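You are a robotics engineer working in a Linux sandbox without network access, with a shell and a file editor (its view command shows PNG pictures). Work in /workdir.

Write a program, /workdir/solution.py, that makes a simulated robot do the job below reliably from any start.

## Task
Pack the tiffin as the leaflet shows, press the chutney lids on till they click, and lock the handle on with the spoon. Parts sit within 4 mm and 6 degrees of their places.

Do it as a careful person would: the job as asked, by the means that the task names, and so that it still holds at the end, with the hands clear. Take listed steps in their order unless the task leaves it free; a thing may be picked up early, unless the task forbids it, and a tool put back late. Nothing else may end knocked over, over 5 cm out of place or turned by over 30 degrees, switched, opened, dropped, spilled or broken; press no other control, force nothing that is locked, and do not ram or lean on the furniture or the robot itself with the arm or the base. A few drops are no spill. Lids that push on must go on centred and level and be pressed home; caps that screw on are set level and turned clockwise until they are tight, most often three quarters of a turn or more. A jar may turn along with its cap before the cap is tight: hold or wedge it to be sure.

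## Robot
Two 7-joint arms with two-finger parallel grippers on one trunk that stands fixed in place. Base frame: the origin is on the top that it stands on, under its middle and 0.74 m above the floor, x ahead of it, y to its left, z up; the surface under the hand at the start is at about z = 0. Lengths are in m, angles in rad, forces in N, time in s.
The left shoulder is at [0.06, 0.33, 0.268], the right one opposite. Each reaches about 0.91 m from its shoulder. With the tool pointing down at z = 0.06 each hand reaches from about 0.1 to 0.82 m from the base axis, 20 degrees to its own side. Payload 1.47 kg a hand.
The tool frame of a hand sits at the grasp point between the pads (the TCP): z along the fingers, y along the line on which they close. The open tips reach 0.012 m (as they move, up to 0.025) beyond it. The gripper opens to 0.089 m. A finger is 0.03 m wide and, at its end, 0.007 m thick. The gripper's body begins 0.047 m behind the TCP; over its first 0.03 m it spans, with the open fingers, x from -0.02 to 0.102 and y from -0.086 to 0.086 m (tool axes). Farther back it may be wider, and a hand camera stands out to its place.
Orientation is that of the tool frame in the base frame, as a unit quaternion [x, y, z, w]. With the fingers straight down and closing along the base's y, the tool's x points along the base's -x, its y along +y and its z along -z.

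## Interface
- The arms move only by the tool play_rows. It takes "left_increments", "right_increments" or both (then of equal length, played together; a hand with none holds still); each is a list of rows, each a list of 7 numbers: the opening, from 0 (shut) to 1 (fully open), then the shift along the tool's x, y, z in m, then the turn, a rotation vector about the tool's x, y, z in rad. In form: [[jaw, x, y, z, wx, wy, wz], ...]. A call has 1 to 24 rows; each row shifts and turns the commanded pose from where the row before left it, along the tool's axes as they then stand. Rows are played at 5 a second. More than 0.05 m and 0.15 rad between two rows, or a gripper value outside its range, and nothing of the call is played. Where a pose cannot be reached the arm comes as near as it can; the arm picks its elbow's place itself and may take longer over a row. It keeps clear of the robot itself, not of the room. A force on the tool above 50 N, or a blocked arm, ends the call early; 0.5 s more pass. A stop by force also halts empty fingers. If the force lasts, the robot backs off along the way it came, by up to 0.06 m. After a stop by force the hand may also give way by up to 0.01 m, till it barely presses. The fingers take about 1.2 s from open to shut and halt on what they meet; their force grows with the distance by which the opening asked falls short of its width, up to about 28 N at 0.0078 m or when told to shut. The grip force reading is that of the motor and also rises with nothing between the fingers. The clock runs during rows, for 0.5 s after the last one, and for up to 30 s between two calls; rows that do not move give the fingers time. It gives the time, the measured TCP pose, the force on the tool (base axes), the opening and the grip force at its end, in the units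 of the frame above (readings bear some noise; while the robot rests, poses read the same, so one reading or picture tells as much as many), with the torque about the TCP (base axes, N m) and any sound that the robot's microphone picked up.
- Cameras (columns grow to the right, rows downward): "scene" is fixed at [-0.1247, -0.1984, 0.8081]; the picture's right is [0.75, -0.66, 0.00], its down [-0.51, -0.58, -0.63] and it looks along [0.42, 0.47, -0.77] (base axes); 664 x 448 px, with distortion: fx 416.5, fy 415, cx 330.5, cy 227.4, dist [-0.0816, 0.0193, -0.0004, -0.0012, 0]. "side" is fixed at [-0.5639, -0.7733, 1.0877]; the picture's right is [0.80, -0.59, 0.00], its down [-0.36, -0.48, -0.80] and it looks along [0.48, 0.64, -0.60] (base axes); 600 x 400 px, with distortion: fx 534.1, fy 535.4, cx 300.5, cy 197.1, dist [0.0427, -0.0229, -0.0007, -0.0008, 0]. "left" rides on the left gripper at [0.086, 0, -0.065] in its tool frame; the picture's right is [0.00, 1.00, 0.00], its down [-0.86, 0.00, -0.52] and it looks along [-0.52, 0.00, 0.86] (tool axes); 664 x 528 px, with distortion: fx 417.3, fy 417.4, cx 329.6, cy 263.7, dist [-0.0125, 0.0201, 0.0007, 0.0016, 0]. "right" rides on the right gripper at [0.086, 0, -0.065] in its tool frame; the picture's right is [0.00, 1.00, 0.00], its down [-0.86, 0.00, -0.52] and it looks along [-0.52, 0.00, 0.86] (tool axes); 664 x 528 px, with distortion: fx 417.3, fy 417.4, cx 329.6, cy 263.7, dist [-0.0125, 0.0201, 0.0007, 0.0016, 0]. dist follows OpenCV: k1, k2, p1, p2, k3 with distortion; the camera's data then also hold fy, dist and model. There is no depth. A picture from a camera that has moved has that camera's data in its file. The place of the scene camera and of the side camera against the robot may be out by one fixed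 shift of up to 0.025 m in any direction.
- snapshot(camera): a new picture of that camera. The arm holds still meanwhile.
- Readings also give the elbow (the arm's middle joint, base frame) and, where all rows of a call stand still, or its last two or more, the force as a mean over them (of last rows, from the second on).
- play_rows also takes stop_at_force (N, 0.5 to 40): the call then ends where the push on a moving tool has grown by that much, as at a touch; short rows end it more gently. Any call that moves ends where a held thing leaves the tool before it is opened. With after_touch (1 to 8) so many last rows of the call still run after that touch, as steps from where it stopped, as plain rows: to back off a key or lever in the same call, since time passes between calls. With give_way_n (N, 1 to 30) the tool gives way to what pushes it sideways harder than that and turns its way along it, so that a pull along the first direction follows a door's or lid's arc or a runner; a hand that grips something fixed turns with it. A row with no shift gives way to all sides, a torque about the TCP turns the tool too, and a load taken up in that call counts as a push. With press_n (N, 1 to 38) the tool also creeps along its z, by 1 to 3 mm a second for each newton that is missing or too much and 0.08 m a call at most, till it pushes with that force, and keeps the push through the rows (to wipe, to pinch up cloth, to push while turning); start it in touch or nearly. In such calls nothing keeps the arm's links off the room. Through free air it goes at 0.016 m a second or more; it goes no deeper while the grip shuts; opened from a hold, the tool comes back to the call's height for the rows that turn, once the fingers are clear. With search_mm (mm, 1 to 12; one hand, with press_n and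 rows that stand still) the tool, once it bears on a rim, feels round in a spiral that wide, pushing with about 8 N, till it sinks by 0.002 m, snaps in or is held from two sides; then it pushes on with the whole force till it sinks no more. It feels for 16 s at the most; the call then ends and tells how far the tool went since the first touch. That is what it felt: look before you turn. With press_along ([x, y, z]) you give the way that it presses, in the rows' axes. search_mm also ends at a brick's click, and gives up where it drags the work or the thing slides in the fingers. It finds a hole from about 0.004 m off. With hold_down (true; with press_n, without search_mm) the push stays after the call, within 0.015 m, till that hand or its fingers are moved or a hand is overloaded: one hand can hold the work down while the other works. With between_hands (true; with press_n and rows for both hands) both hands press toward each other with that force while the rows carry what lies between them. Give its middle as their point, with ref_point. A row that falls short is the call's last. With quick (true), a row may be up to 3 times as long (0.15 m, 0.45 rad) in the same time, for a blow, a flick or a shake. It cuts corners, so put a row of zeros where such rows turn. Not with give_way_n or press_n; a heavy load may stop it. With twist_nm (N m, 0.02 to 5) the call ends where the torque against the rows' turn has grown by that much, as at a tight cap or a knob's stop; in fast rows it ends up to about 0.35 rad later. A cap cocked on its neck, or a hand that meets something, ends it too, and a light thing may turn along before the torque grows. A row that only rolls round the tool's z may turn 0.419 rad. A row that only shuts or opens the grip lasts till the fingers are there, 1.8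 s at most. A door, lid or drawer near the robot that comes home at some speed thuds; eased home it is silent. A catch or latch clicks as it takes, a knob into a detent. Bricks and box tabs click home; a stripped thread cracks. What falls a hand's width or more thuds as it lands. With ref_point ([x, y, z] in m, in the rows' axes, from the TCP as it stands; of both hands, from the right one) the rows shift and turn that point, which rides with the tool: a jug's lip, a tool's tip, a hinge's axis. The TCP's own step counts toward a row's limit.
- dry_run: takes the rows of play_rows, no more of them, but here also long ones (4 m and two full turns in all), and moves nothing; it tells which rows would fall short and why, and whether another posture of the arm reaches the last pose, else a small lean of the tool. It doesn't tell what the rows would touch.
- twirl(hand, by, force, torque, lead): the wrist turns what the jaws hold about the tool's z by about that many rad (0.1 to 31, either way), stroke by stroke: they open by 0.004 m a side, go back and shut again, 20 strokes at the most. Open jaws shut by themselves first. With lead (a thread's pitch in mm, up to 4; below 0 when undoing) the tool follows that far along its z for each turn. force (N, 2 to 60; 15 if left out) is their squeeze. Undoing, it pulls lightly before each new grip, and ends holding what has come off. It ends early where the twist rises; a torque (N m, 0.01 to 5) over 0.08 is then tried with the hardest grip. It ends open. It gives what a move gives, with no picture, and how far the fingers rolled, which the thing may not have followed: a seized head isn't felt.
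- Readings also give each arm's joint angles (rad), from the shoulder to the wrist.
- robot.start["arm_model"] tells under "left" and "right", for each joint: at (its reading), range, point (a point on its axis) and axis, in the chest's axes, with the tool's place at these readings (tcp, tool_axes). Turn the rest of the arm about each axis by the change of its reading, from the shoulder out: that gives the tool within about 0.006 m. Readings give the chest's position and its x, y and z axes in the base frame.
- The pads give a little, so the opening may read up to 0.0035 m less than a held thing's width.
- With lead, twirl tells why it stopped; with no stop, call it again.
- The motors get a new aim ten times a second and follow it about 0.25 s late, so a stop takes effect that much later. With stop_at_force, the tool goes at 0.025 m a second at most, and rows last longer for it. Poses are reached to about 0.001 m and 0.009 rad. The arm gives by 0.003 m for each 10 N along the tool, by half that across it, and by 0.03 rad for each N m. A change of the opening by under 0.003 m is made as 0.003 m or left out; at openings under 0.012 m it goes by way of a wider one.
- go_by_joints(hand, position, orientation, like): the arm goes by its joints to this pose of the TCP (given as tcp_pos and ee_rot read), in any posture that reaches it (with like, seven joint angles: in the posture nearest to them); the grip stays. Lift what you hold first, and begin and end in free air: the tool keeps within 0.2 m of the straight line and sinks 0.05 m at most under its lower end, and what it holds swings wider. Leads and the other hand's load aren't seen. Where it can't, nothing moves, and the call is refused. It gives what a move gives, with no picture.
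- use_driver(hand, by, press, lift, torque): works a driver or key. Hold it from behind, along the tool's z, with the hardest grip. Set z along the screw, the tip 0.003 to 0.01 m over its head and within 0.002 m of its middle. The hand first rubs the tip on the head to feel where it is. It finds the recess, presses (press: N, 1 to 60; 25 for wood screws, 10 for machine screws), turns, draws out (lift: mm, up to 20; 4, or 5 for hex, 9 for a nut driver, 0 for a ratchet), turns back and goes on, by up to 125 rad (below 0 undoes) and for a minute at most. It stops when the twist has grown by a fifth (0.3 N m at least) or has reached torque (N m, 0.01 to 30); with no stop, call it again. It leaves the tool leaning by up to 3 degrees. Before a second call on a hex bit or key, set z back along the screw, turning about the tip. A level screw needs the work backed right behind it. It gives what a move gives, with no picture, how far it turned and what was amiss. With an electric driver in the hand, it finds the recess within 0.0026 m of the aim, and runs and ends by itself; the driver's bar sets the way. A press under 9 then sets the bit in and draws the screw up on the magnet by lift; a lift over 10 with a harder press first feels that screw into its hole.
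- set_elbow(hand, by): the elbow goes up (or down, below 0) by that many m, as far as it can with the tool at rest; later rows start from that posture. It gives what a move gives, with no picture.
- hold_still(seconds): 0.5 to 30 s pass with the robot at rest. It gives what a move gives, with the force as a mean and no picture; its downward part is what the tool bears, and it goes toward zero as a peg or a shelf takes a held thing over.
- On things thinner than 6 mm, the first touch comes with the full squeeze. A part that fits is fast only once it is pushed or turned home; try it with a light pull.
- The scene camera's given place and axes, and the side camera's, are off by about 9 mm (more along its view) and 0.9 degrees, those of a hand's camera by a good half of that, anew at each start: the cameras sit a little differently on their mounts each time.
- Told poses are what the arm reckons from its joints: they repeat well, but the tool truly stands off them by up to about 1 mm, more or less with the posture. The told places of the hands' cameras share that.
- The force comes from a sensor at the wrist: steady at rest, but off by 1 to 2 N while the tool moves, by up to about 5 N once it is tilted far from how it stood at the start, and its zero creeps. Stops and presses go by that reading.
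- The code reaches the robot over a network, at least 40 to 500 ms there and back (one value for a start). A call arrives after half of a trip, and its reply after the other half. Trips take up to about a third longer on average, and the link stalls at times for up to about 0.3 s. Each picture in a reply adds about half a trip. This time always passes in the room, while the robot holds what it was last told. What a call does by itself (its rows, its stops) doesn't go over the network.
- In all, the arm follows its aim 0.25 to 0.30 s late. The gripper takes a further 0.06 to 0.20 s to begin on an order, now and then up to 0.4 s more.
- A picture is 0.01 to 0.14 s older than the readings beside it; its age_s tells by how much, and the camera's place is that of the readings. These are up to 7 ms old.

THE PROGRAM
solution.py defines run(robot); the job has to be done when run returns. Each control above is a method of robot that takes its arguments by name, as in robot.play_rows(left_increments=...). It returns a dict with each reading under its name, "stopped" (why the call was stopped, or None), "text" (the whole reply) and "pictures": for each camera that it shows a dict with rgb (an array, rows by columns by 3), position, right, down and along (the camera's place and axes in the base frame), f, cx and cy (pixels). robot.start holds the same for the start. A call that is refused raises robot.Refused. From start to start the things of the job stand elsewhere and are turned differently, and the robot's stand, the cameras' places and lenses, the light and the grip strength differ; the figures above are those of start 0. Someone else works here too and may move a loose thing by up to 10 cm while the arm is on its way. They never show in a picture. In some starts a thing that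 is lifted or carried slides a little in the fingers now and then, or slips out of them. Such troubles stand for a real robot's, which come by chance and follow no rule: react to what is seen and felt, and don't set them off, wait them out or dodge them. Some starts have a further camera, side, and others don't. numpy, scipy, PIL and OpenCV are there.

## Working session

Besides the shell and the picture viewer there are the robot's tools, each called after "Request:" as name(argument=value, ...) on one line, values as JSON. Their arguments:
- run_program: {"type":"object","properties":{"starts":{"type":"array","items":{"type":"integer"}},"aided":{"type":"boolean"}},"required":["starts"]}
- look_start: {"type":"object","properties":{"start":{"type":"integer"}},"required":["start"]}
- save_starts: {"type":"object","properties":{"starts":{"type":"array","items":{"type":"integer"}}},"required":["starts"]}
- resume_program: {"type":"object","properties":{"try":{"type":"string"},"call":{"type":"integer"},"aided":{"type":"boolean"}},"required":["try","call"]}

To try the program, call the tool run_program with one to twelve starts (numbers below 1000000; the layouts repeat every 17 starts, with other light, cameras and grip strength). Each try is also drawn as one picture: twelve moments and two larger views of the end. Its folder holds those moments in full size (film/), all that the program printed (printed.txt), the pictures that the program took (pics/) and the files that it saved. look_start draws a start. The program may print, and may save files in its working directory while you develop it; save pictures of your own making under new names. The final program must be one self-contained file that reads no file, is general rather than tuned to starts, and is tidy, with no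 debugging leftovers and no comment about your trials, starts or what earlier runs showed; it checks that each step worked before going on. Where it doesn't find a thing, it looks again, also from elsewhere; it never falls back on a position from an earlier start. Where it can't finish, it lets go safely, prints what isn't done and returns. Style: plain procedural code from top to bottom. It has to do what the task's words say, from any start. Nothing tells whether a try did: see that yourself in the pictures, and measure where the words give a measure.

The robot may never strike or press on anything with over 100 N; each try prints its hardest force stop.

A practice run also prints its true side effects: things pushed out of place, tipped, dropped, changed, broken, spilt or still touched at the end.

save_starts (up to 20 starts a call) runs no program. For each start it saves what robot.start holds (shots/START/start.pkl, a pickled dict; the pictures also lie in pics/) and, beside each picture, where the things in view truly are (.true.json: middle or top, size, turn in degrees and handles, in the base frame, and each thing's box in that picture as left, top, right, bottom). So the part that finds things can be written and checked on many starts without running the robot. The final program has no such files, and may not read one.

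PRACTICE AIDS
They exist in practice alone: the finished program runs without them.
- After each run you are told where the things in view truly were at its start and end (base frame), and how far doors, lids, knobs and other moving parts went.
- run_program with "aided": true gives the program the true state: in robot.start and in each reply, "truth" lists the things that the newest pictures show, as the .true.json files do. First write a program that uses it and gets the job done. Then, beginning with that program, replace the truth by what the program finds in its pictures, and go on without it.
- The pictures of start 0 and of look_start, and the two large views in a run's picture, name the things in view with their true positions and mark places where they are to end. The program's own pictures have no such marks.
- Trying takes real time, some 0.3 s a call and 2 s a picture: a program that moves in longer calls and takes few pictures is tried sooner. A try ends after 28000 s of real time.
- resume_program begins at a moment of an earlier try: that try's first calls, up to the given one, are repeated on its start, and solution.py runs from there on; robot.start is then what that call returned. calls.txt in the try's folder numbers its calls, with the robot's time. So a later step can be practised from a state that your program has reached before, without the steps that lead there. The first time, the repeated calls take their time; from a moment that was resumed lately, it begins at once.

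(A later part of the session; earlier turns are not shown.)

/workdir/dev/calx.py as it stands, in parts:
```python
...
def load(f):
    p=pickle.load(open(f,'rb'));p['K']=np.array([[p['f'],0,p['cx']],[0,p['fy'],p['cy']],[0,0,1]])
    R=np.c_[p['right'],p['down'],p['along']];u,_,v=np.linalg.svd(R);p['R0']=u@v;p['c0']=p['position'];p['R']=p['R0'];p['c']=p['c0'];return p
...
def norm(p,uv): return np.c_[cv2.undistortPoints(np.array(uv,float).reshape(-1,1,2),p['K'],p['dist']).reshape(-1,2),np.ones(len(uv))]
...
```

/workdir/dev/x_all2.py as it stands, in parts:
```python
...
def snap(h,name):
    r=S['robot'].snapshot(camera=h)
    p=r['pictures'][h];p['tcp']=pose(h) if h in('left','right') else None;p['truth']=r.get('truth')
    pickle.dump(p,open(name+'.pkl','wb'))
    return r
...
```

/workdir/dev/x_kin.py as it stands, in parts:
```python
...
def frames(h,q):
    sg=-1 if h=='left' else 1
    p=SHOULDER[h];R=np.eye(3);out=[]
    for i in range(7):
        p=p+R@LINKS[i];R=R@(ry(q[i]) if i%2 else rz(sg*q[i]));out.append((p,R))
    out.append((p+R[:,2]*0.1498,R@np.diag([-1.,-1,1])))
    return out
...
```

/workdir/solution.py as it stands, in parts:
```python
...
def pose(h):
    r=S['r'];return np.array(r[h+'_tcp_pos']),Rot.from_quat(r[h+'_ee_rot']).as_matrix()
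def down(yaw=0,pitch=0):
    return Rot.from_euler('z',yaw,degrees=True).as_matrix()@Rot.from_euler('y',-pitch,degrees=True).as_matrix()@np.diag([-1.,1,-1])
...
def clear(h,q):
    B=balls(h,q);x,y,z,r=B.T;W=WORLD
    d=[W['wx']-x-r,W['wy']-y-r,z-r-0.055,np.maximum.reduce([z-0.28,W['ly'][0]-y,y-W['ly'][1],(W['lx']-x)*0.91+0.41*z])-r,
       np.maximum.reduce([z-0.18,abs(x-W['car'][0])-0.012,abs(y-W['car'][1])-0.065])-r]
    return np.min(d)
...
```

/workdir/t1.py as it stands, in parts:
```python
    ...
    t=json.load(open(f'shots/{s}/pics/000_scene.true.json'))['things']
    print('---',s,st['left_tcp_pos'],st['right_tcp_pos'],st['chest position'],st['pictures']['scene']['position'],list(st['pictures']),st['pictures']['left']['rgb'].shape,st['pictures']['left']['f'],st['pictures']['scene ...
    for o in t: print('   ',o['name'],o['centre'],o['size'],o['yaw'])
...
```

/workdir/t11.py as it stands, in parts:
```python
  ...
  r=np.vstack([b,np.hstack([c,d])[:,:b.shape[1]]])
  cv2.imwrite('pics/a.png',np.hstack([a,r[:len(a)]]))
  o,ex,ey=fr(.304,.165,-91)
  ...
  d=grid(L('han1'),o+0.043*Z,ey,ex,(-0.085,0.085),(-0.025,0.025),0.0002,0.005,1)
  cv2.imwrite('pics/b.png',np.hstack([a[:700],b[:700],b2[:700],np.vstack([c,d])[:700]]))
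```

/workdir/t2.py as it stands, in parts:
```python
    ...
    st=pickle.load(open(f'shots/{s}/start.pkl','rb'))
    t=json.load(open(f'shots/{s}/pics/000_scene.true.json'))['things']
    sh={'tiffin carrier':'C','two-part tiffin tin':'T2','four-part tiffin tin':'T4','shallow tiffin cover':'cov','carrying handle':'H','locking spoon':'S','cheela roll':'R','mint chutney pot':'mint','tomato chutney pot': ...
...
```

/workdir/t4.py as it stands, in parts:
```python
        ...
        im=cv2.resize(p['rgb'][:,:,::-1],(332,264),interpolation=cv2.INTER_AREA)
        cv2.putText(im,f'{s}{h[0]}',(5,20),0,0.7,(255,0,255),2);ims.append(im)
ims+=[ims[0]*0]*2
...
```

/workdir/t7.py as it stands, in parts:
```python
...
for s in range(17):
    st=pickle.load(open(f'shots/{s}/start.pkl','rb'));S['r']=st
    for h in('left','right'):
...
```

```bash
cd /workdir; python3 - <<'E'
import json,pickle,cv2,numpy as np,glob
ims=[];sd=[]
for s in range(17,37):
    st=pickle.load(open(f'shots/{s}/start.pkl','rb'))
    T=[o for o in json.load(open(f'shots/{s}/pics/000_scene.true.json'))['things'] if 'carrier' in o['name'] or 'mint' in o['name']]
    print(s,np.round(st['left_tcp_pos'],2),np.round(st['right_tcp_pos'],2),[(o['centre'],o['yaw']) for o in T],st['pictures']['left']['rgb'].shape,st['pictures']['left']['f'])
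    for h in('left','right'):
        p=st['pictures'][h]
        im=cv2.resize(p['rgb'][::-1,::-1,::-1],(249,198),interpolation=cv2.INTER_AREA)
        cv2.putText(im,f'{s}{h[0]}',(5,190),0,0.7,(255,0,255),2);ims.append(im)
    sd.append(cv2.resize(st['pictures']['side']['rgb'][:,:,::-1],(600,400)))
cv2.imwrite('pics/a.png',np.vstack([np.hstack(ims[i:i+8]) for i in range(0,40,8)]))
cv2.imwrite('pics/b.png',np.vstack([np.hstack([sd[i] for i in r]) for r in((0,3,6),(10,14,16))]))
E
```

```text
17 [0.42 0.47 0.33] [0.46 0.08 0.27] [([0.254, 0.364, 0.09], -90.0), ([0.125, -0.072, 0.014], -137.0)] (528, 664, 3) 417.3
18 [0.36 0.53 0.35] [0.39 0.06 0.32] [([0.249, 0.307, 0.09], -83.0), ([0.555, 0.045, 0.014], -1.0)] (528, 664, 3) 417.3
19 [0.4  0.23 0.28] [ 0.46 -0.05  0.26] [([0.257, 0.213, 0.09], 25.0), ([0.076, 0.159, 0.014], -172.0)] (528, 664, 3) 417.3
20 [0.39 0.04 0.28] [ 0.47 -0.39  0.3 ] [([0.295, 0.005, 0.09], -87.0), ([0.436, -0.15, 0.014], 88.0)] (528, 664, 3) 417.3
21 [0.41 0.21 0.31] [ 0.37 -0.13  0.31] [([0.132, 0.089, 0.09], 10.0), ([0.383, -0.095, 0.014], 86.0)] (528, 664, 3) 417.3
22 [0.41 0.21 0.26] [ 0.35 -0.17  0.33] [([0.27, 0.11, 0.09], -83.0), ([0.34, -0.27, 0.014], 82.0)] (528, 664, 3) 417.3
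23 [0.49 0.09 0.33] [ 0.51 -0.36  0.28] [([0.302, 0.028, 0.09], -90.0), ([0.156, 0.0, 0.014], 48.0)] (528, 664, 3) 417.3
24 [0.39 0.03 0.28] [ 0.36 -0.29  0.33] [([0.294, -0.005, 0.09], -94.0), ([0.377, -0.206, 0.014], 87.0)] (528, 664, 3) 417.3
25 [0.38 0.11 0.31] [ 0.4  -0.24  0.33] [([0.279, 0.103, 0.09], 179.0), ([0.463, -0.018, 0.014], 101.0)] (528, 664, 3) 417.3
26 [0.38 0.11 0.36] [ 0.35 -0.18  0.33] [([0.224, 0.083, 0.09], -176.0), ([0.398, -0.102, 0.014], 84.0)] (528, 664, 3) 417.3
27 [0.36 0.53 0.32] [0.39 0.04 0.35] [([0.239, 0.354, 0.09], -9.0), ([0.381, 0.157, 0.014], 164.0)] (528, 664, 3) 417.3
28 [0.49 0.07 0.36] [ 0.37 -0.28  0.33] [([0.291, 0.068, 0.09], -93.0), ([0.254, -0.351, 0.014], -76.0)] (528, 664, 3) 417.3
29 [0.35 0.17 0.35] [ 0.43 -0.17  0.3 ] [([0.304, 0.165, 0.09], -91.0), ([0.323, 0.299, 0.014], -83.0)] (528, 664, 3) 417.3
30 [0.41 0.21 0.28] [ 0.38 -0.1   0.32] [([0.245, 0.173, 0.09], -171.0), ([0.578, -0.103, 0.014], 123.0)] (528, 664, 3) 417.3
31 [0.32 0.03 0.37] [ 0.46 -0.41  0.32] [([0.174, 0.013, 0.09], -94.0), ([0.293, -0.002, 0.014], 115.0)] (528, 664, 3) 417.3
32 [0.4  0.39 0.27] [0.39 0.06 0.31] [([0.242, 0.297, 0.09], 115.0), ([0.349, 0.03, 0.014], 36.0)] (528, 664, 3) 417.3
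33 [0.32 0.04 0.37] [ 0.44 -0.36  0.28] [([0.162, 0.006, 0.09], -75.0), ([0.61, -0.278, 0.014], -16.0)] (528, 664, 3) 417.3
34 [0.37 0.52 0.31] [0.46 0.02 0.3 ] [([0.254, 0.364, 0.09], -90.0), ([0.124, -0.072, 0.014], -138.0)] (528, 664, 3) 417.3
35 [0.43 0.51 0.32] [0.5  0.03 0.29] [([0.249, 0.307, 0.09], -83.0), ([0.555, 0.045, 0.014], -1.0)] (528, 664, 3) 417.3
36 [0.34 0.19 0.34] [ 0.38 -0.1   0.35] [([0.257, 0.213, 0.09], 25.0), ([0.076, 0.159, 0.014], -172.0)] (528, 664, 3) 417.3
```

View /workdir/pics/a.png

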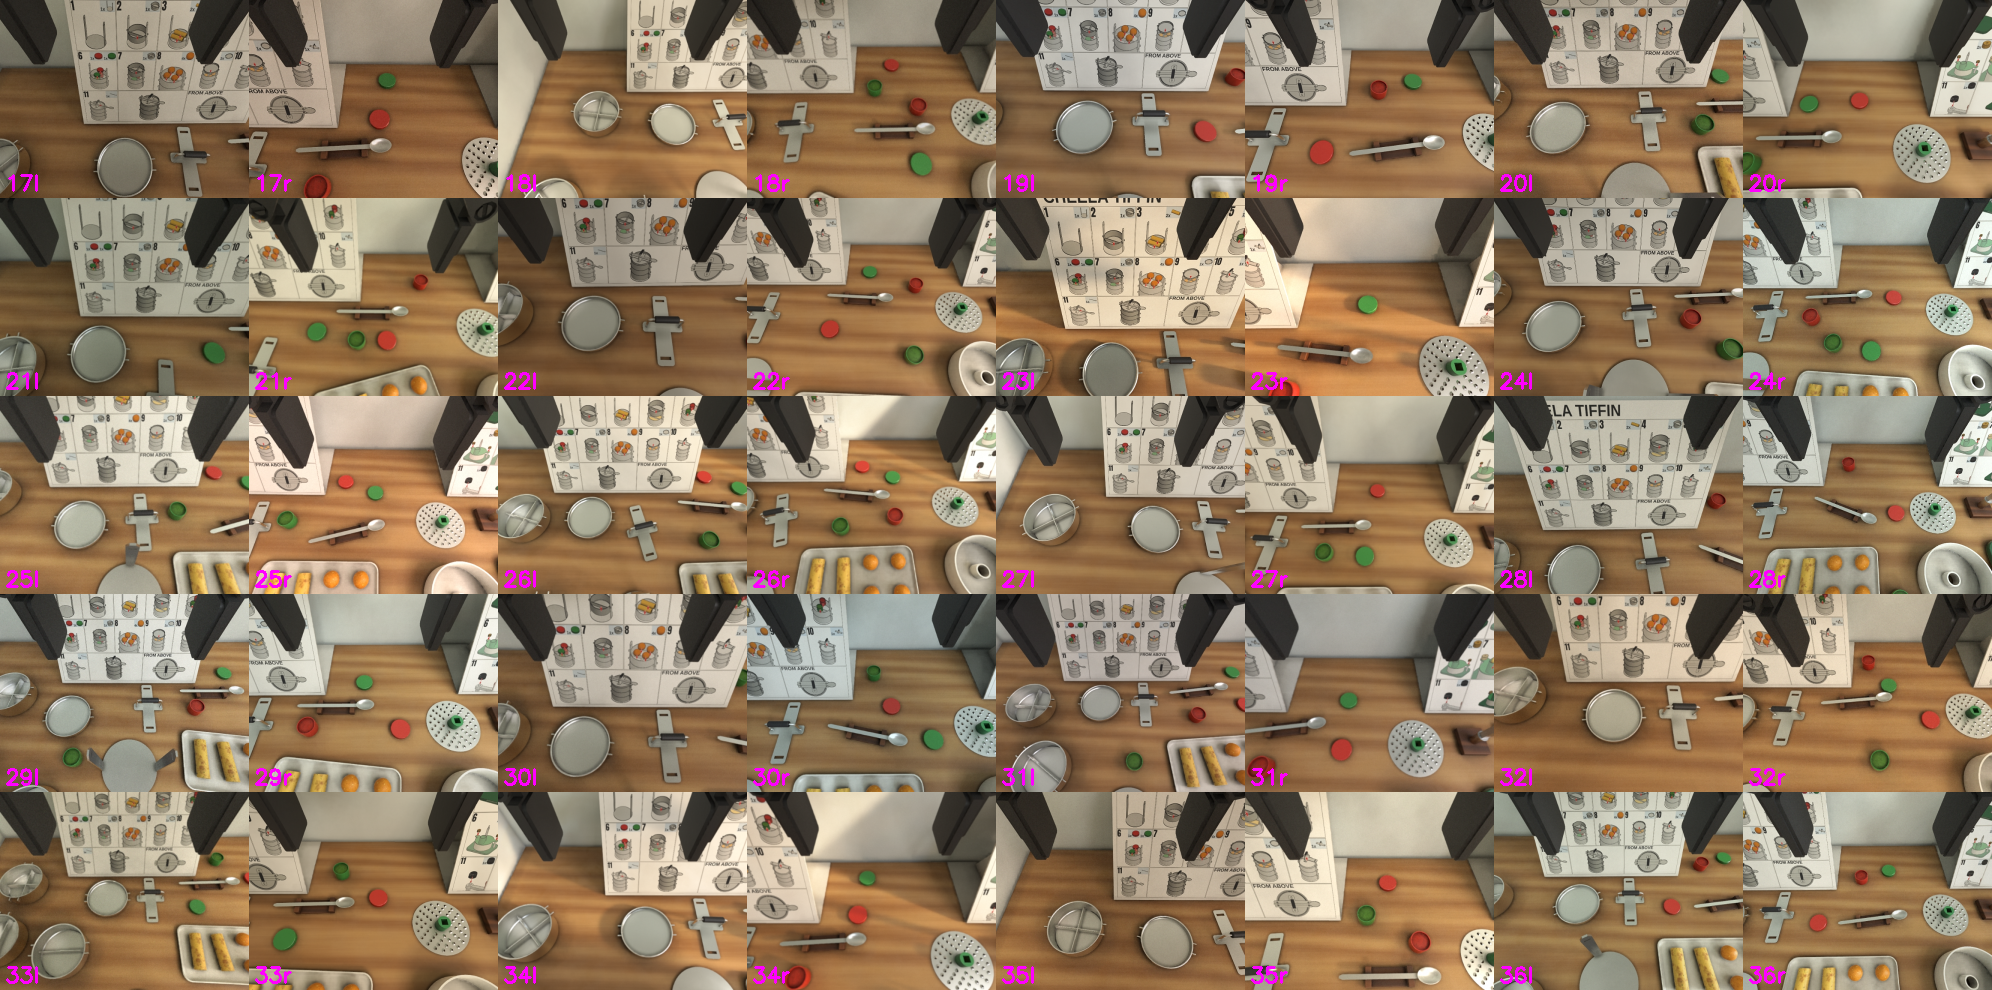

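View /workdir/pics/b.png

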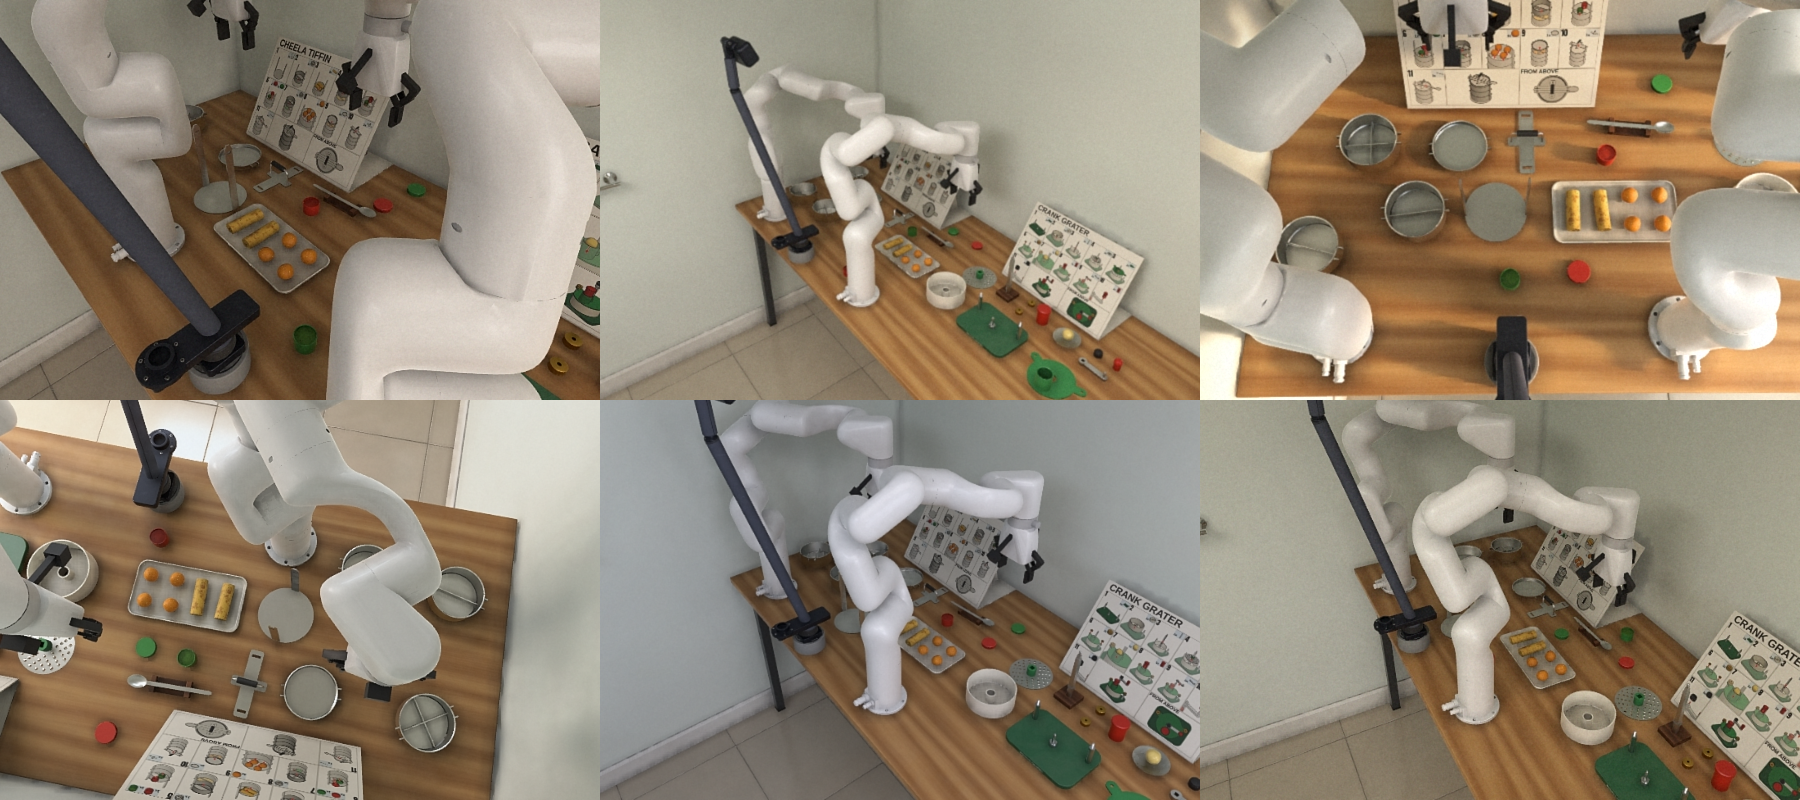

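```bash
mkdir -p /workdir/src && cd /workdir && cat > /tmp/pole.py <<'E'
import pickle,cv2,numpy as np
ims=[]
for s in (20,23,27,31,33,17):
    st=pickle.load(open(f'shots/{s}/start.pkl','rb'));p=st['pictures']['side']
    print(s,st['pictures']['scene']['position'],p['position'],st['chest position'],np.round(st['chest axes'],4)[0])
    K=np.array([[p['f'],0,p['cx']],[0,p['fy'],p['cy']],[0,0,1]]);R=np.c_[p['right'],p['down'],p['along']]
    im=p['rgb'][:,:,::-1].copy()
    exec(open('dev/x_kin.py').read())
    B=[(0,0,0.03,0.055),(0.01,0,0.09,0.05)]+[(-0.01-0.19*t,0,0.13+0.55*t,0.03) for t in np.linspace(0,1,10)]
    for h in('left','right'):
        F=frames(h,st[h+'_joint angles'])
        for i,a,r in [(0,(0,0,-0.22),0.06),(0,(0,0,-0.12),0.055),(0,(0,0,0),0.1),(2,(0,0,0.15),0.055),(3,(0,0,0),0.09),(3,(-0.0775,0,0.08),0.065),(3,(-0.0775,0,0.2),0.055),(4,(0,0,0),0.075),(6,(0,0,-0.1),0.055),(7,(0,0,-0.16),0.045)]:
            B.append((*(F[i][0]+F[i][1]@np.array(a)),r))
    for b in B:
        X=(np.array(b[:3])-p['position'])@R
        if X[2]<0.1:continue
        uv=cv2.projectPoints(X[None],np.zeros(3),np.zeros(3),K,p['dist'])[0].ravel()
        if abs(uv).max()<3000:cv2.circle(im,tuple(int(v) for v in uv),int(p['f']*b[3]/X[2]),(0,0,255),1,cv2.LINE_AA)
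    ims.append(im)
cv2.imwrite('pics/b.png',np.vstack([np.hstack(ims[:3]),np.hstack(ims[3:])]))
E
python3 /tmp/pole.py
```

```text
20 [ 0.1638 -0.7901  0.6727] [-0.7445 -1.5513  1.307 ] [0.0, -0.0001, 0.2679] [1. 0. 0.]
23 [ 0.4987 -1.0406  1.508 ] [-0.0426  0.0025  1.0854] [-0.0001, 0.0, 0.268] [1. 0. 0.]
27 [-0.0471 -0.257   0.8098] [0.4452 0.4163 1.1363] [0.0001, 0.0001, 0.2678] [1.     0.0004 0.    ]
31 [ 0.1251 -0.7666  0.7384] [-0.5159 -1.1699  1.1579] [-0.0001, 0.0001, 0.2679] [1. 0. 0.]
33 [ 0.2326 -0.7966  0.6889] [-0.3504 -1.2886  1.0893] [-0.0001, 0.0, 0.2679] [1. 0. 0.]
17 [ 0.4597 -0.4272  0.668 ] [-0.1506 -0.3264  0.6369] [0.0001, -0.0001, 0.2679] [1.     0.0004 0.    ]
```

View /workdir/pics/b.png

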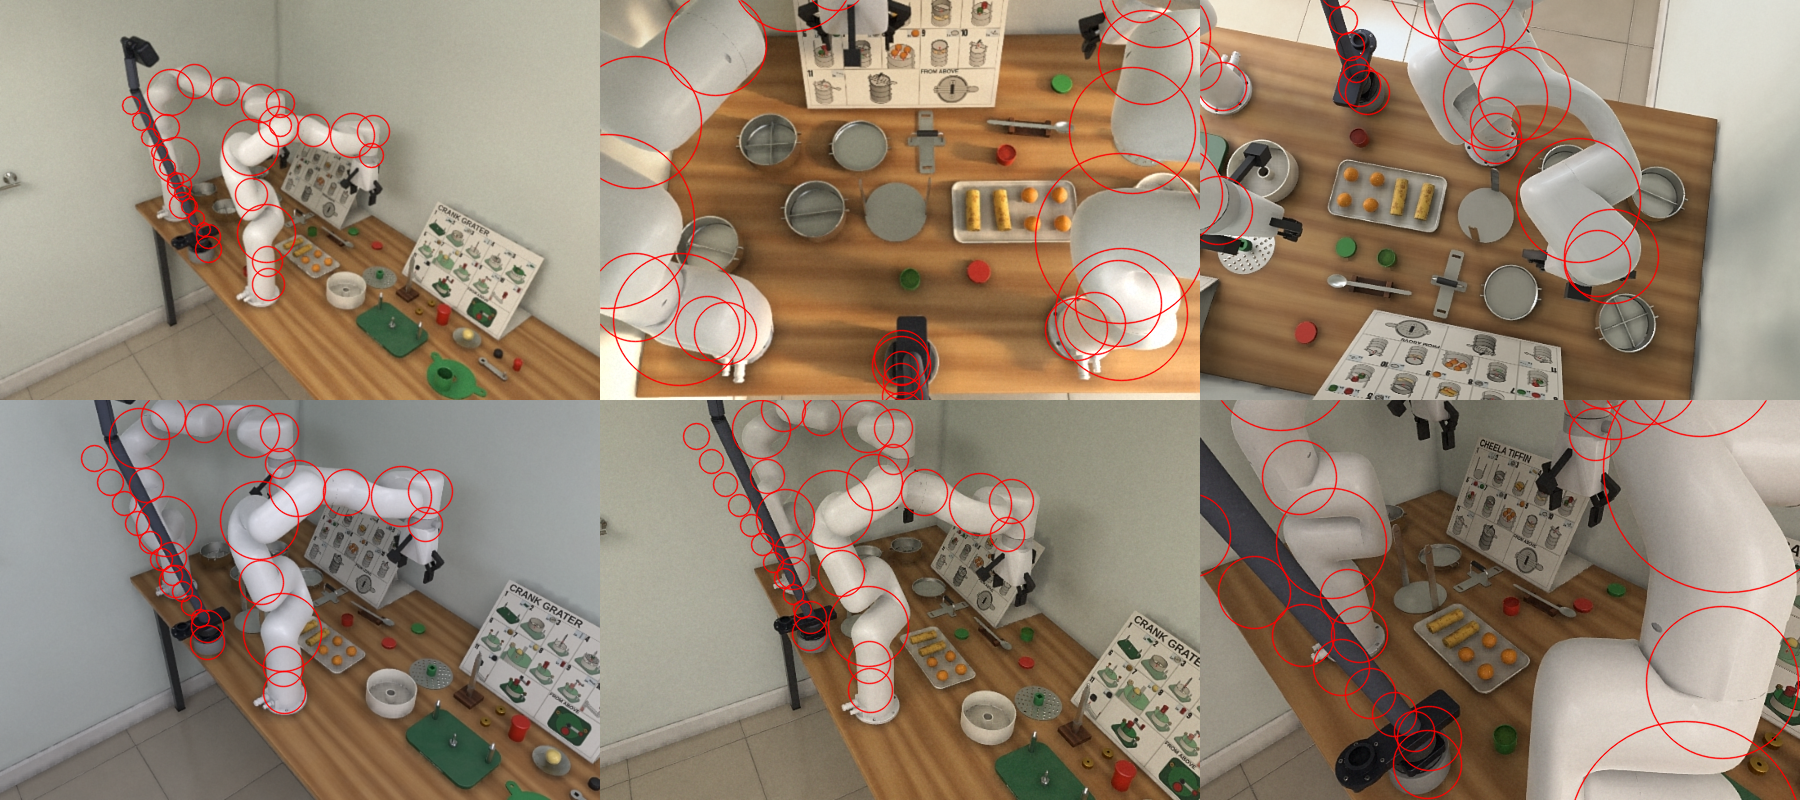

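```bash
cd /workdir/src && cat > m0_head.py <<'E'
"""Packs the cheela tiffin as its leaflet shows and locks the handle on with the spoon.

Poses are 4 x 4 matrices in the base frame. A part's frame sits in the middle of its
underside. The carrier's x axis runs through its two uprights, toward the spoon's bowl.
"""
import itertools

import cv2
import numpy as np
from scipy import ndimage
from scipy.optimize import least_squares
from scipy.spatial.transform import Rotation

HANDS = ("left", "right")
OTHER = {"left": "right", "right": "left"}
FULL_OPEN = 0.0888
MM = 0.001
DEG = np.pi / 180
state = {}


# ---------------------------------------------------------------- poses

def rot_y(angle):
    c, s = np.cos(angle), np.sin(angle)
    return np.array([[c, 0, s], [0, 1, 0], [-s, 0, c]])


def rot_z(angle):
    c, s = np.cos(angle), np.sin(angle)
    return np.array([[c, -s, 0], [s, c, 0], [0, 0, 1]])


def frame(position, axes):
    result = np.eye(4)
    result[:3, :3], result[:3, 3] = axes, position
    return result


def at(x=0.0, y=0.0, z=0.0, yaw=0.0):
    return frame((x, y, z), rot_z(yaw))


def twist(six):
    """The pose given by a shift and a rotation vector."""
    return frame(six[:3], Rotation.from_rotvec(six[3:]).as_matrix())


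def untwist(pose):
    return np.r_[pose[:3, 3], Rotation.from_matrix(pose[:3, :3]).as_rotvec()]


def inverse(pose):
    return frame(-pose[:3, :3].T @ pose[:3, 3], pose[:3, :3].T)


def moved(pose, points):
    return np.asarray(points) @ pose[:3, :3].T + pose[:3, 3]


def raised(pose, height):
    return at(z=height) @ pose


def yaw_of(pose):
    return np.arctan2(pose[1, 0], pose[0, 0])


def tilt_of(pose):
    return np.arccos(np.clip(pose[2, 2], -1, 1))


def apart(first, second):
    """Level distance between two poses."""
    return np.linalg.norm(first[:2, 3] - second[:2, 3])


def tool_down(x=0.0, y=0.0, z=0.0, heading=0.0, pitch=0.0):
    """A tool pose with the fingers down. The camera looks along heading; pitch swings the fingers that way."""
    return frame((x, y, z), rot_z(heading) @ rot_y(np.pi - pitch))
E
cat > m1_arm.py <<'E'


# ---------------------------------------------------------------- the arms and the room around them

SHOULDER = {"left": np.array([0.06, 0.33, 0.268]), "right": np.array([0.06, -0.33, 0.268])}
SENSE = {"left": -1, "right": 1}
LINKS = np.array([(0, 0, 0), (0, 0, 0), (0, 0, 0), (0.0525, 0, 0.293), (-0.0775, 0, 0.3425), (0, 0, 0),
                  (-0.076, 0, 0.097)])
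FLANGE = at(z=0.1498, yaw=np.pi)
LOWEST = np.array([-2.9, -1.9, -2.9, 0.65, -2.9, -1.5, -2.92])
HIGHEST = np.array([2.9, 1.9, 2.9, 3.08, 2.9, 2.9, 2.92])
SWINGS = (0.0, 0.2, -0.2, 0.4, -0.4, 0.6, -0.6, 0.85, -0.85)
LENS = np.array([0.086, 0, -0.065])
ARM_BALLS = ((2, (0, 0, 0.15), 0.06), (3, (0, 0, 0), 0.09), (3, (-0.0775, 0, 0.08), 0.08),
             (3, (-0.0775, 0, 0.2), 0.06), (4, (0, 0, 0), 0.075), (6, (0, 0, -0.1), 0.06))
FOOT_BALLS = {hand: np.array([(*SHOULDER[hand][:2], z, r) for z, r in
                              ((0, 0.066), (0.05, 0.055), (0.1, 0.055), (0.15, 0.055), (0.2, 0.055), (0.26, 0.06))])
              for hand in HANDS}
POLE_BALLS = np.array([(0, 0, 0.03, 0.055), (0.025, 0, 0.09, 0.048)]
                      + [(-0.01 - 0.13 * t, 0, 0.13 + 0.55 * t, 0.04) for t in np.linspace(0, 1, 12)])


def joint_frames(hand, joints):
    """The frames of the seven joints and of the tool."""
    result, current = [], frame(SHOULDER[hand], np.eye(3))
    for index, angle in enumerate(joints):
        current = current @ frame(LINKS[index], rot_y(angle) if index % 2 else rot_z(SENSE[hand] * angle))
        result.append(current)
    return result + [current @ FLANGE]


def joints_for(hand, tool, swing):
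    """Joint angles for a tool pose, with the wrist swung that far round the tool's axis; None if out of reach."""
    flange = tool @ inverse(FLANGE)
    shoulder = moved(inverse(flange), SHOULDER[hand])
    roll = (np.pi - np.arctan2(shoulder[1], shoulder[0]) + swing) % (2 * np.pi) - np.pi
    wrist = flange[:3, :3] @ rot_z(-roll)
    span = wrist.T @ (flange[:3, 3] - SHOULDER[hand]) - LINKS[6]
    upper, fore = np.linalg.norm(LINKS[3:5], axis=1)
    bend = (span @ span - upper ** 2 - fore ** 2) / (2 * upper * fore)
    if abs(bend) > 1:
        return None
    elbow = np.arccos(bend) + np.arcsin(LINKS[3, 0] / upper) - np.arcsin(LINKS[4, 0] / fore)
    across, _, along = rot_y(-elbow) @ LINKS[3] + LINKS[4]
    if abs(span[1]) > 0.97 * abs(across):
        return None
    turn = np.arcsin(-span[1] / across)
    nod = np.arctan2(across * np.cos(turn), along) - np.arctan2(span[0], span[2])
    nod = (nod + 2) % (2 * np.pi) - 2
    axes = wrist @ rot_y(-nod) @ rot_z(-turn) @ rot_y(-elbow)
    spin = np.arctan(-axes[2, 1] / axes[2, 0]) if np.hypot(*axes[2, :2]) > 0.02 else 0.0
    axes = axes @ rot_z(-spin)
    joints = np.array([np.arctan2(-axes[0, 1], axes[1, 1]), np.arctan2(-axes[2, 0], axes[2, 2]),
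                       spin, elbow, turn, nod, roll])
    joints[::2] *= SENSE[hand]
    return joints if np.all(joints > LOWEST) and np.all(joints < HIGHEST) else None


def tip_reach(opening):
    """How far the fingertips stand beyond the TCP."""
    return np.sqrt(0.055 ** 2 - (opening / 2 - 0.0089) ** 2) - 0.030


def hand_balls(opening):
    """Balls (x, y, z, radius) that cover the gripper and its camera, in the tool frame."""
    half, tip = opening / 2, tip_reach(opening)
    finger = np.array([(0.009, half + 0.003, tip - 0.006, 0.006), (-0.009, half + 0.003, tip - 0.006, 0.006),
                       (0, half + 0.004, tip - 0.02, 0.012), (0, half + 0.008, tip - 0.045, 0.013),
                       (0, half + 0.024, -0.036, 0.012), (0, min(half + 0.037, 0.073), -0.054, 0.014),
                       (0, 0.018, -0.082, 0.04)])
    body = [(0, 0, -0.12, 0.045), (0, 0, -0.17, 0.045), (0.089, 0, -0.082, 0.024), (0.055, 0, -0.1, 0.02),
            (-0.04, 0, -0.098, 0.025)]
    return np.vstack([finger, finger * (1, -1, 1, 1), body])


def arm_balls(hand, joints, tool_balls):
    """Balls that cover an arm's links, and those of its tool, in the base frame."""
    frames = joint_frames(hand, joints)
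    links = np.array([(*moved(frames[index], place), radius) for index, place, radius in ARM_BALLS])
    return links, np.c_[moved(frames[7], tool_balls[:, :3]), tool_balls[:, 3]]


def gap_between(first, second):
    distance = np.linalg.norm(first[:, None, :3] - second[None, :, :3], axis=2)
    return (distance - first[:, None, 3] - second[None, :, 3]).min()


def surroundings(hand, ignore=(), other_joints=None):
    """What a hand has to keep clear of: the rest of the robot as balls, and things as posts (x, y, radius, top)."""
    other = OTHER[hand]
    links, tool = arm_balls(other, joints_now(other) if other_joints is None else other_joints, hand_balls(FULL_OPEN))
    rest = np.vstack([links, tool, FOOT_BALLS[other], (*SHOULDER[other], 0.1)]) + (0, 0, 0, 0.02)
    return np.vstack([rest, POLE_BALLS]), posts_of_things(ignore)


def clearance(hand, joints, tool_balls, around):
    """The least gap between an arm in this posture and everything around it."""
    links, tool = arm_balls(hand, joints, tool_balls)
    balls = np.vstack([links, tool])
    x, y, z, radius = balls.T
    room, posts = state["room"], around[1]
    gaps = [room["front"] - x, room["left"] - y, np.maximum(y - room["clutter"], z - 0.19)]
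    for foot, low, high in room["leaflets"]:
        gaps.append(np.maximum.reduce([low - y, y - high, z - 0.28, 0.875 * (foot - x) + 0.484 * z]))
    level = np.hypot(x - posts[:, :1], y - posts[:, 1:2]) - posts[:, 2:3]
    gaps.extend(np.maximum(level, z - posts[:, 3:]))
    return min((np.min(gaps, axis=0) - radius).min(), gap_between(balls, around[0]),
               gap_between(tool, FOOT_BALLS[hand]))


def postures(hand, tools, tool_balls, around, margin=0.004):
    """Yields (cost, joint angles for each pose) for every swing of the wrist in which all the poses are clear."""
    for swing in SWINGS:
        chain, least = [], 1.0
        for tool in tools:
            joints = joints_for(hand, tool, swing)
            if joints is None or (chain and abs(joints[6] - chain[-1][6]) > 1.5):
                break
            least = min(least, clearance(hand, joints, tool_balls, around))
            if least < margin:
                break
            chain.append(joints)
        else:
            yield abs(swing) + 0.01 / (least - margin + 0.004), chain
            if least > 0.025:
                return


def best_posture(hand, tools, tool_balls, around, margin=0.004):
    return min(postures(hand, tools, tool_balls, around, margin), key=lambda found: found[0], default=None)


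def stretch_is_clear(hand, start, end, tool_balls, around):
    """Whether the arm can go by its joints from one posture to another, no closer to things than at either end."""
    needed = min(0.012, *(clearance(hand, joints, tool_balls, around) - 0.002 for joints in (start, end)))
    count = int(np.abs(end - start) @ (0.5, 0.5, 0.3, 0.4, 0.2, 0.2, 0.12) / 0.02) + 2
    shares = sorted(np.linspace(0, 1, count + 1)[1:-1], key=lambda share: abs(share - 0.5))
    return all(clearance(hand, start + (end - start) * share, tool_balls, around) > needed for share in shares)


def routes(hand, goal, tool_balls, around):
    """Yields lists of postures that lead clear of everything from where the arm is to the goal."""
    start = joints_now(hand)
    first, last = joint_frames(hand, start)[7], joint_frames(hand, goal)[7]
    ways = [[]]
    for height in (0.14, 0.2, 0.25, 0.3, 0.35, 0.42):
        tops = [raised(tool, height - tool[2, 3]) if tool[2, 3] < height - 0.01 else None for tool in (first, last)]
        ways += [tops[:1], tops[1:], tops]
    for height in (0.27, 0.36):
        tops = [raised(tool, height - tool[2, 3]) if tool[2, 3] < height - 0.01 else None for tool in (first, last)]
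        for distance, bearing in itertools.product((0.33, 0.42), (0, 0.5, -0.5, 0.9, -0.9)):
            x, y = SHOULDER[hand][:2] + distance * np.array([np.cos(bearing), np.sin(bearing)])
            heading = bearing + np.pi - SENSE[hand] * (start[6] + goal[6]) / 2
            ways.append([tops[0], tool_down(x, y, height, heading), tops[1]])
    for index, way in enumerate(ways):
        found = [best_posture(hand, [tool], tool_balls, around) for tool in way if tool is not None]
        if (index and not found) or not all(found):
            continue
        chain = [start] + [posture[1][0] for posture in found] + [goal]
        if all(stretch_is_clear(hand, a, b, tool_balls, around) for a, b in zip(chain, chain[1:])):
            yield chain[1:]
E
cat > m2_move.py <<'E'


# ---------------------------------------------------------------- moving

def call(name, **arguments):
    reply = getattr(state["robot"], name)(**arguments)
    state["now"].update(reply)
    return reply


def joints_now(hand):
    return np.array(state["now"][hand + "_joint angles"], float)


def tool_now(hand):
    now = state["now"]
    return frame(now[hand + "_tcp_pos"], Rotation.from_quat(now[hand + "_ee_rot"]).as_matrix())


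def opening_now(hand):
    return float(state["now"][hand + "_grip_width"])


def go_to_posture(hand, joints):
    tool = joint_frames(hand, joints)[7]
    try:
        reply = call("go_by_joints", hand=hand, position=tool[:3, 3].tolist(), like=joints.tolist(),
                     orientation=Rotation.from_matrix(tool[:3, :3]).as_quat().tolist())
    except state["robot"].Refused as refusal:
        note("refused", hand, joints, refusal)  #DBG
        return False
    note("go", hand, joints.round(2), np.abs(joints_now(hand) - joints).max().round(3), reply["stopped"], level=0 if reply["stopped"] else 2)  #DBG
    state["aim"][hand] = tool_now(hand) if reply["stopped"] else tool
    return not reply["stopped"]


def travel(hand, goal, load=None):
    """Takes the arm through free air to a posture. load is (part, its pose in the tool frame)."""
    tool_balls = hand_balls(opening_now(hand))
    if load:
        tool_balls = np.vstack([tool_balls, part_balls(load[0], load[1])])
    for attempt in range(3):
        around = surroundings(hand, ignore=load[:1] if load else ())
        route = next(itertools.islice(routes(hand, goal, tool_balls, around), attempt, None), None)
        if route is None:
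            note("no route", hand, joints_now(hand), goal)  #DBG
            return False
        if all(go_to_posture(hand, joints) for joints in route):
            return True
    return False
E
cat > ../dev/build.py <<'E'
import sys,glob,re
# usage: build.py [final] [extra files...]
final='final' in sys.argv
mods=sorted(glob.glob('/workdir/src/m*.py'))
txt=''.join(open(m).read() for m in mods)
if final:
    txt=''.join(l for l in txt.splitlines(True) if not l.rstrip().endswith('#DBG')).replace('.Refused as refusal:','.Refused:')
else:
    txt+=open('/workdir/src/dbg.py').read()
    for a in sys.argv[1:]: txt+=open(a).read()
open('/workdir/solution.py','w').write(txt)
print(len(txt.splitlines()),'lines')
E
cat > dbg.py <<'E'


import pickle,time
np.set_printoptions(precision=4,suppress=True,linewidth=200)
def note(*a,level=1):
    t=state['now'].get('time_s',0) if 'now' in state else 0
    if level==0 or state.get('offline'):print(f'[{t:.0f}]',*a)
    if not state.get('offline'):
        with open('log.txt','a') as f:print(f'[{t:.1f}]','  '*level,*a,file=f)
def keep(raw,reply,hand,tag=''):
    n=state['count']=state.get('count',-1)+1
    state['truth']=reply.get('truth')
    pickle.dump(dict(raw=raw,truth=reply.get('truth'),hand=hand,opening=opening_now(hand),tool=tool_now(hand),aim=state['aim'][hand],joints={h:joints_now(h) for h in HANDS},tag=tag,mount=state['mount'],balance=state['balance'],room=state.get('room'),parts=state.get('parts')),open(f'p{n:03d}.pkl','wb'))
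    note('picture',n,hand,tag,level=2)
E
cd .. && cat > /tmp/t.py <<'E'
exec(open('src/m0_head.py').read()+open('src/m1_arm.py').read())
import time
rng=np.random.default_rng(0);n=0;t=time.time()
for i in range(500):
    h=HANDS[i%2];T=tool_down(rng.uniform(.1,.6),rng.uniform(-.3,.3),rng.uniform(0,.4),rng.uniform(-3,3),rng.uniform(-.4,.4)*(i%3==0))
    q=joints_for(h,T,rng.choice(SWINGS))
    if q is not None:
        n+=1;e=abs(joint_frames(h,q)[7]-T).max()
        if e>1e-6:print(e,q)
print(n,time.time()-t)
for s in SWINGS:
    q=joints_for('left',tool_down(.25,.1,.25,2.),s);print(s,q if q is None else (q.round(2),joint_frames('left',q)[3][:3,3].round(3)))
E
python3 /tmp/t.py
```

```text
340 0.05797886848449707
0.0 (array([ 0.88, -0.62, -0.  ,  2.53, -0.  ,  1.23, -0.26]), array([-0.021,  0.428,  0.537]))
0.2 (array([ 0.48, -0.65,  0.32,  2.52,  0.21,  1.26, -0.46]), array([-0.071,  0.38 ,  0.531]))
-0.2 (array([ 1.28, -0.65, -0.32,  2.52, -0.21,  1.26, -0.06]), array([0.036, 0.468, 0.531]))
0.4 (array([ 0.13, -0.76,  0.59,  2.51,  0.41,  1.33, -0.66]), array([-0.113,  0.324,  0.51 ]))
-0.4 (array([ 1.63, -0.76, -0.59,  2.51, -0.41,  1.33,  0.14]), array([0.099, 0.499, 0.51 ]))
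0.6 (array([-0.16, -0.94,  0.77,  2.48,  0.6 ,  1.46, -0.86]), array([-0.145,  0.259,  0.472]))
-0.6 (array([ 1.92, -0.94, -0.77,  2.48, -0.6 ,  1.46,  0.34]), array([0.168, 0.518, 0.472]))
0.85 (array([-0.49, -1.24,  0.87,  2.44,  0.82,  1.71, -1.11]), array([-0.155,  0.169,  0.395]))
-0.85 (array([ 2.25, -1.24, -0.87,  2.44, -0.82,  1.71,  0.59]), array([0.259, 0.511, 0.395]))
```

```bash
cd /workdir && cat > dev/r_pano.py <<'E'
def run(robot):
    state.update(robot=robot,now=dict(robot.start),mount={},balance={})
    state['aim']={h:tool_now(h) for h in HANDS}
    for hand in HANDS:
        joints=joints_now(hand)
        for roll in np.sign(joints[6])*np.linspace(2.6,-2.6,6):
            joints[6]=roll
            if go_to_posture(hand,joints):
                call('hold_still',seconds=0.5)
                r=robot.snapshot(camera=hand);keep(r['pictures'][hand],r,hand,'pano')
    print(state['now']['time_s'])
E
python3 dev/build.py dev/r_pano.py
```

```text
316 lines
```

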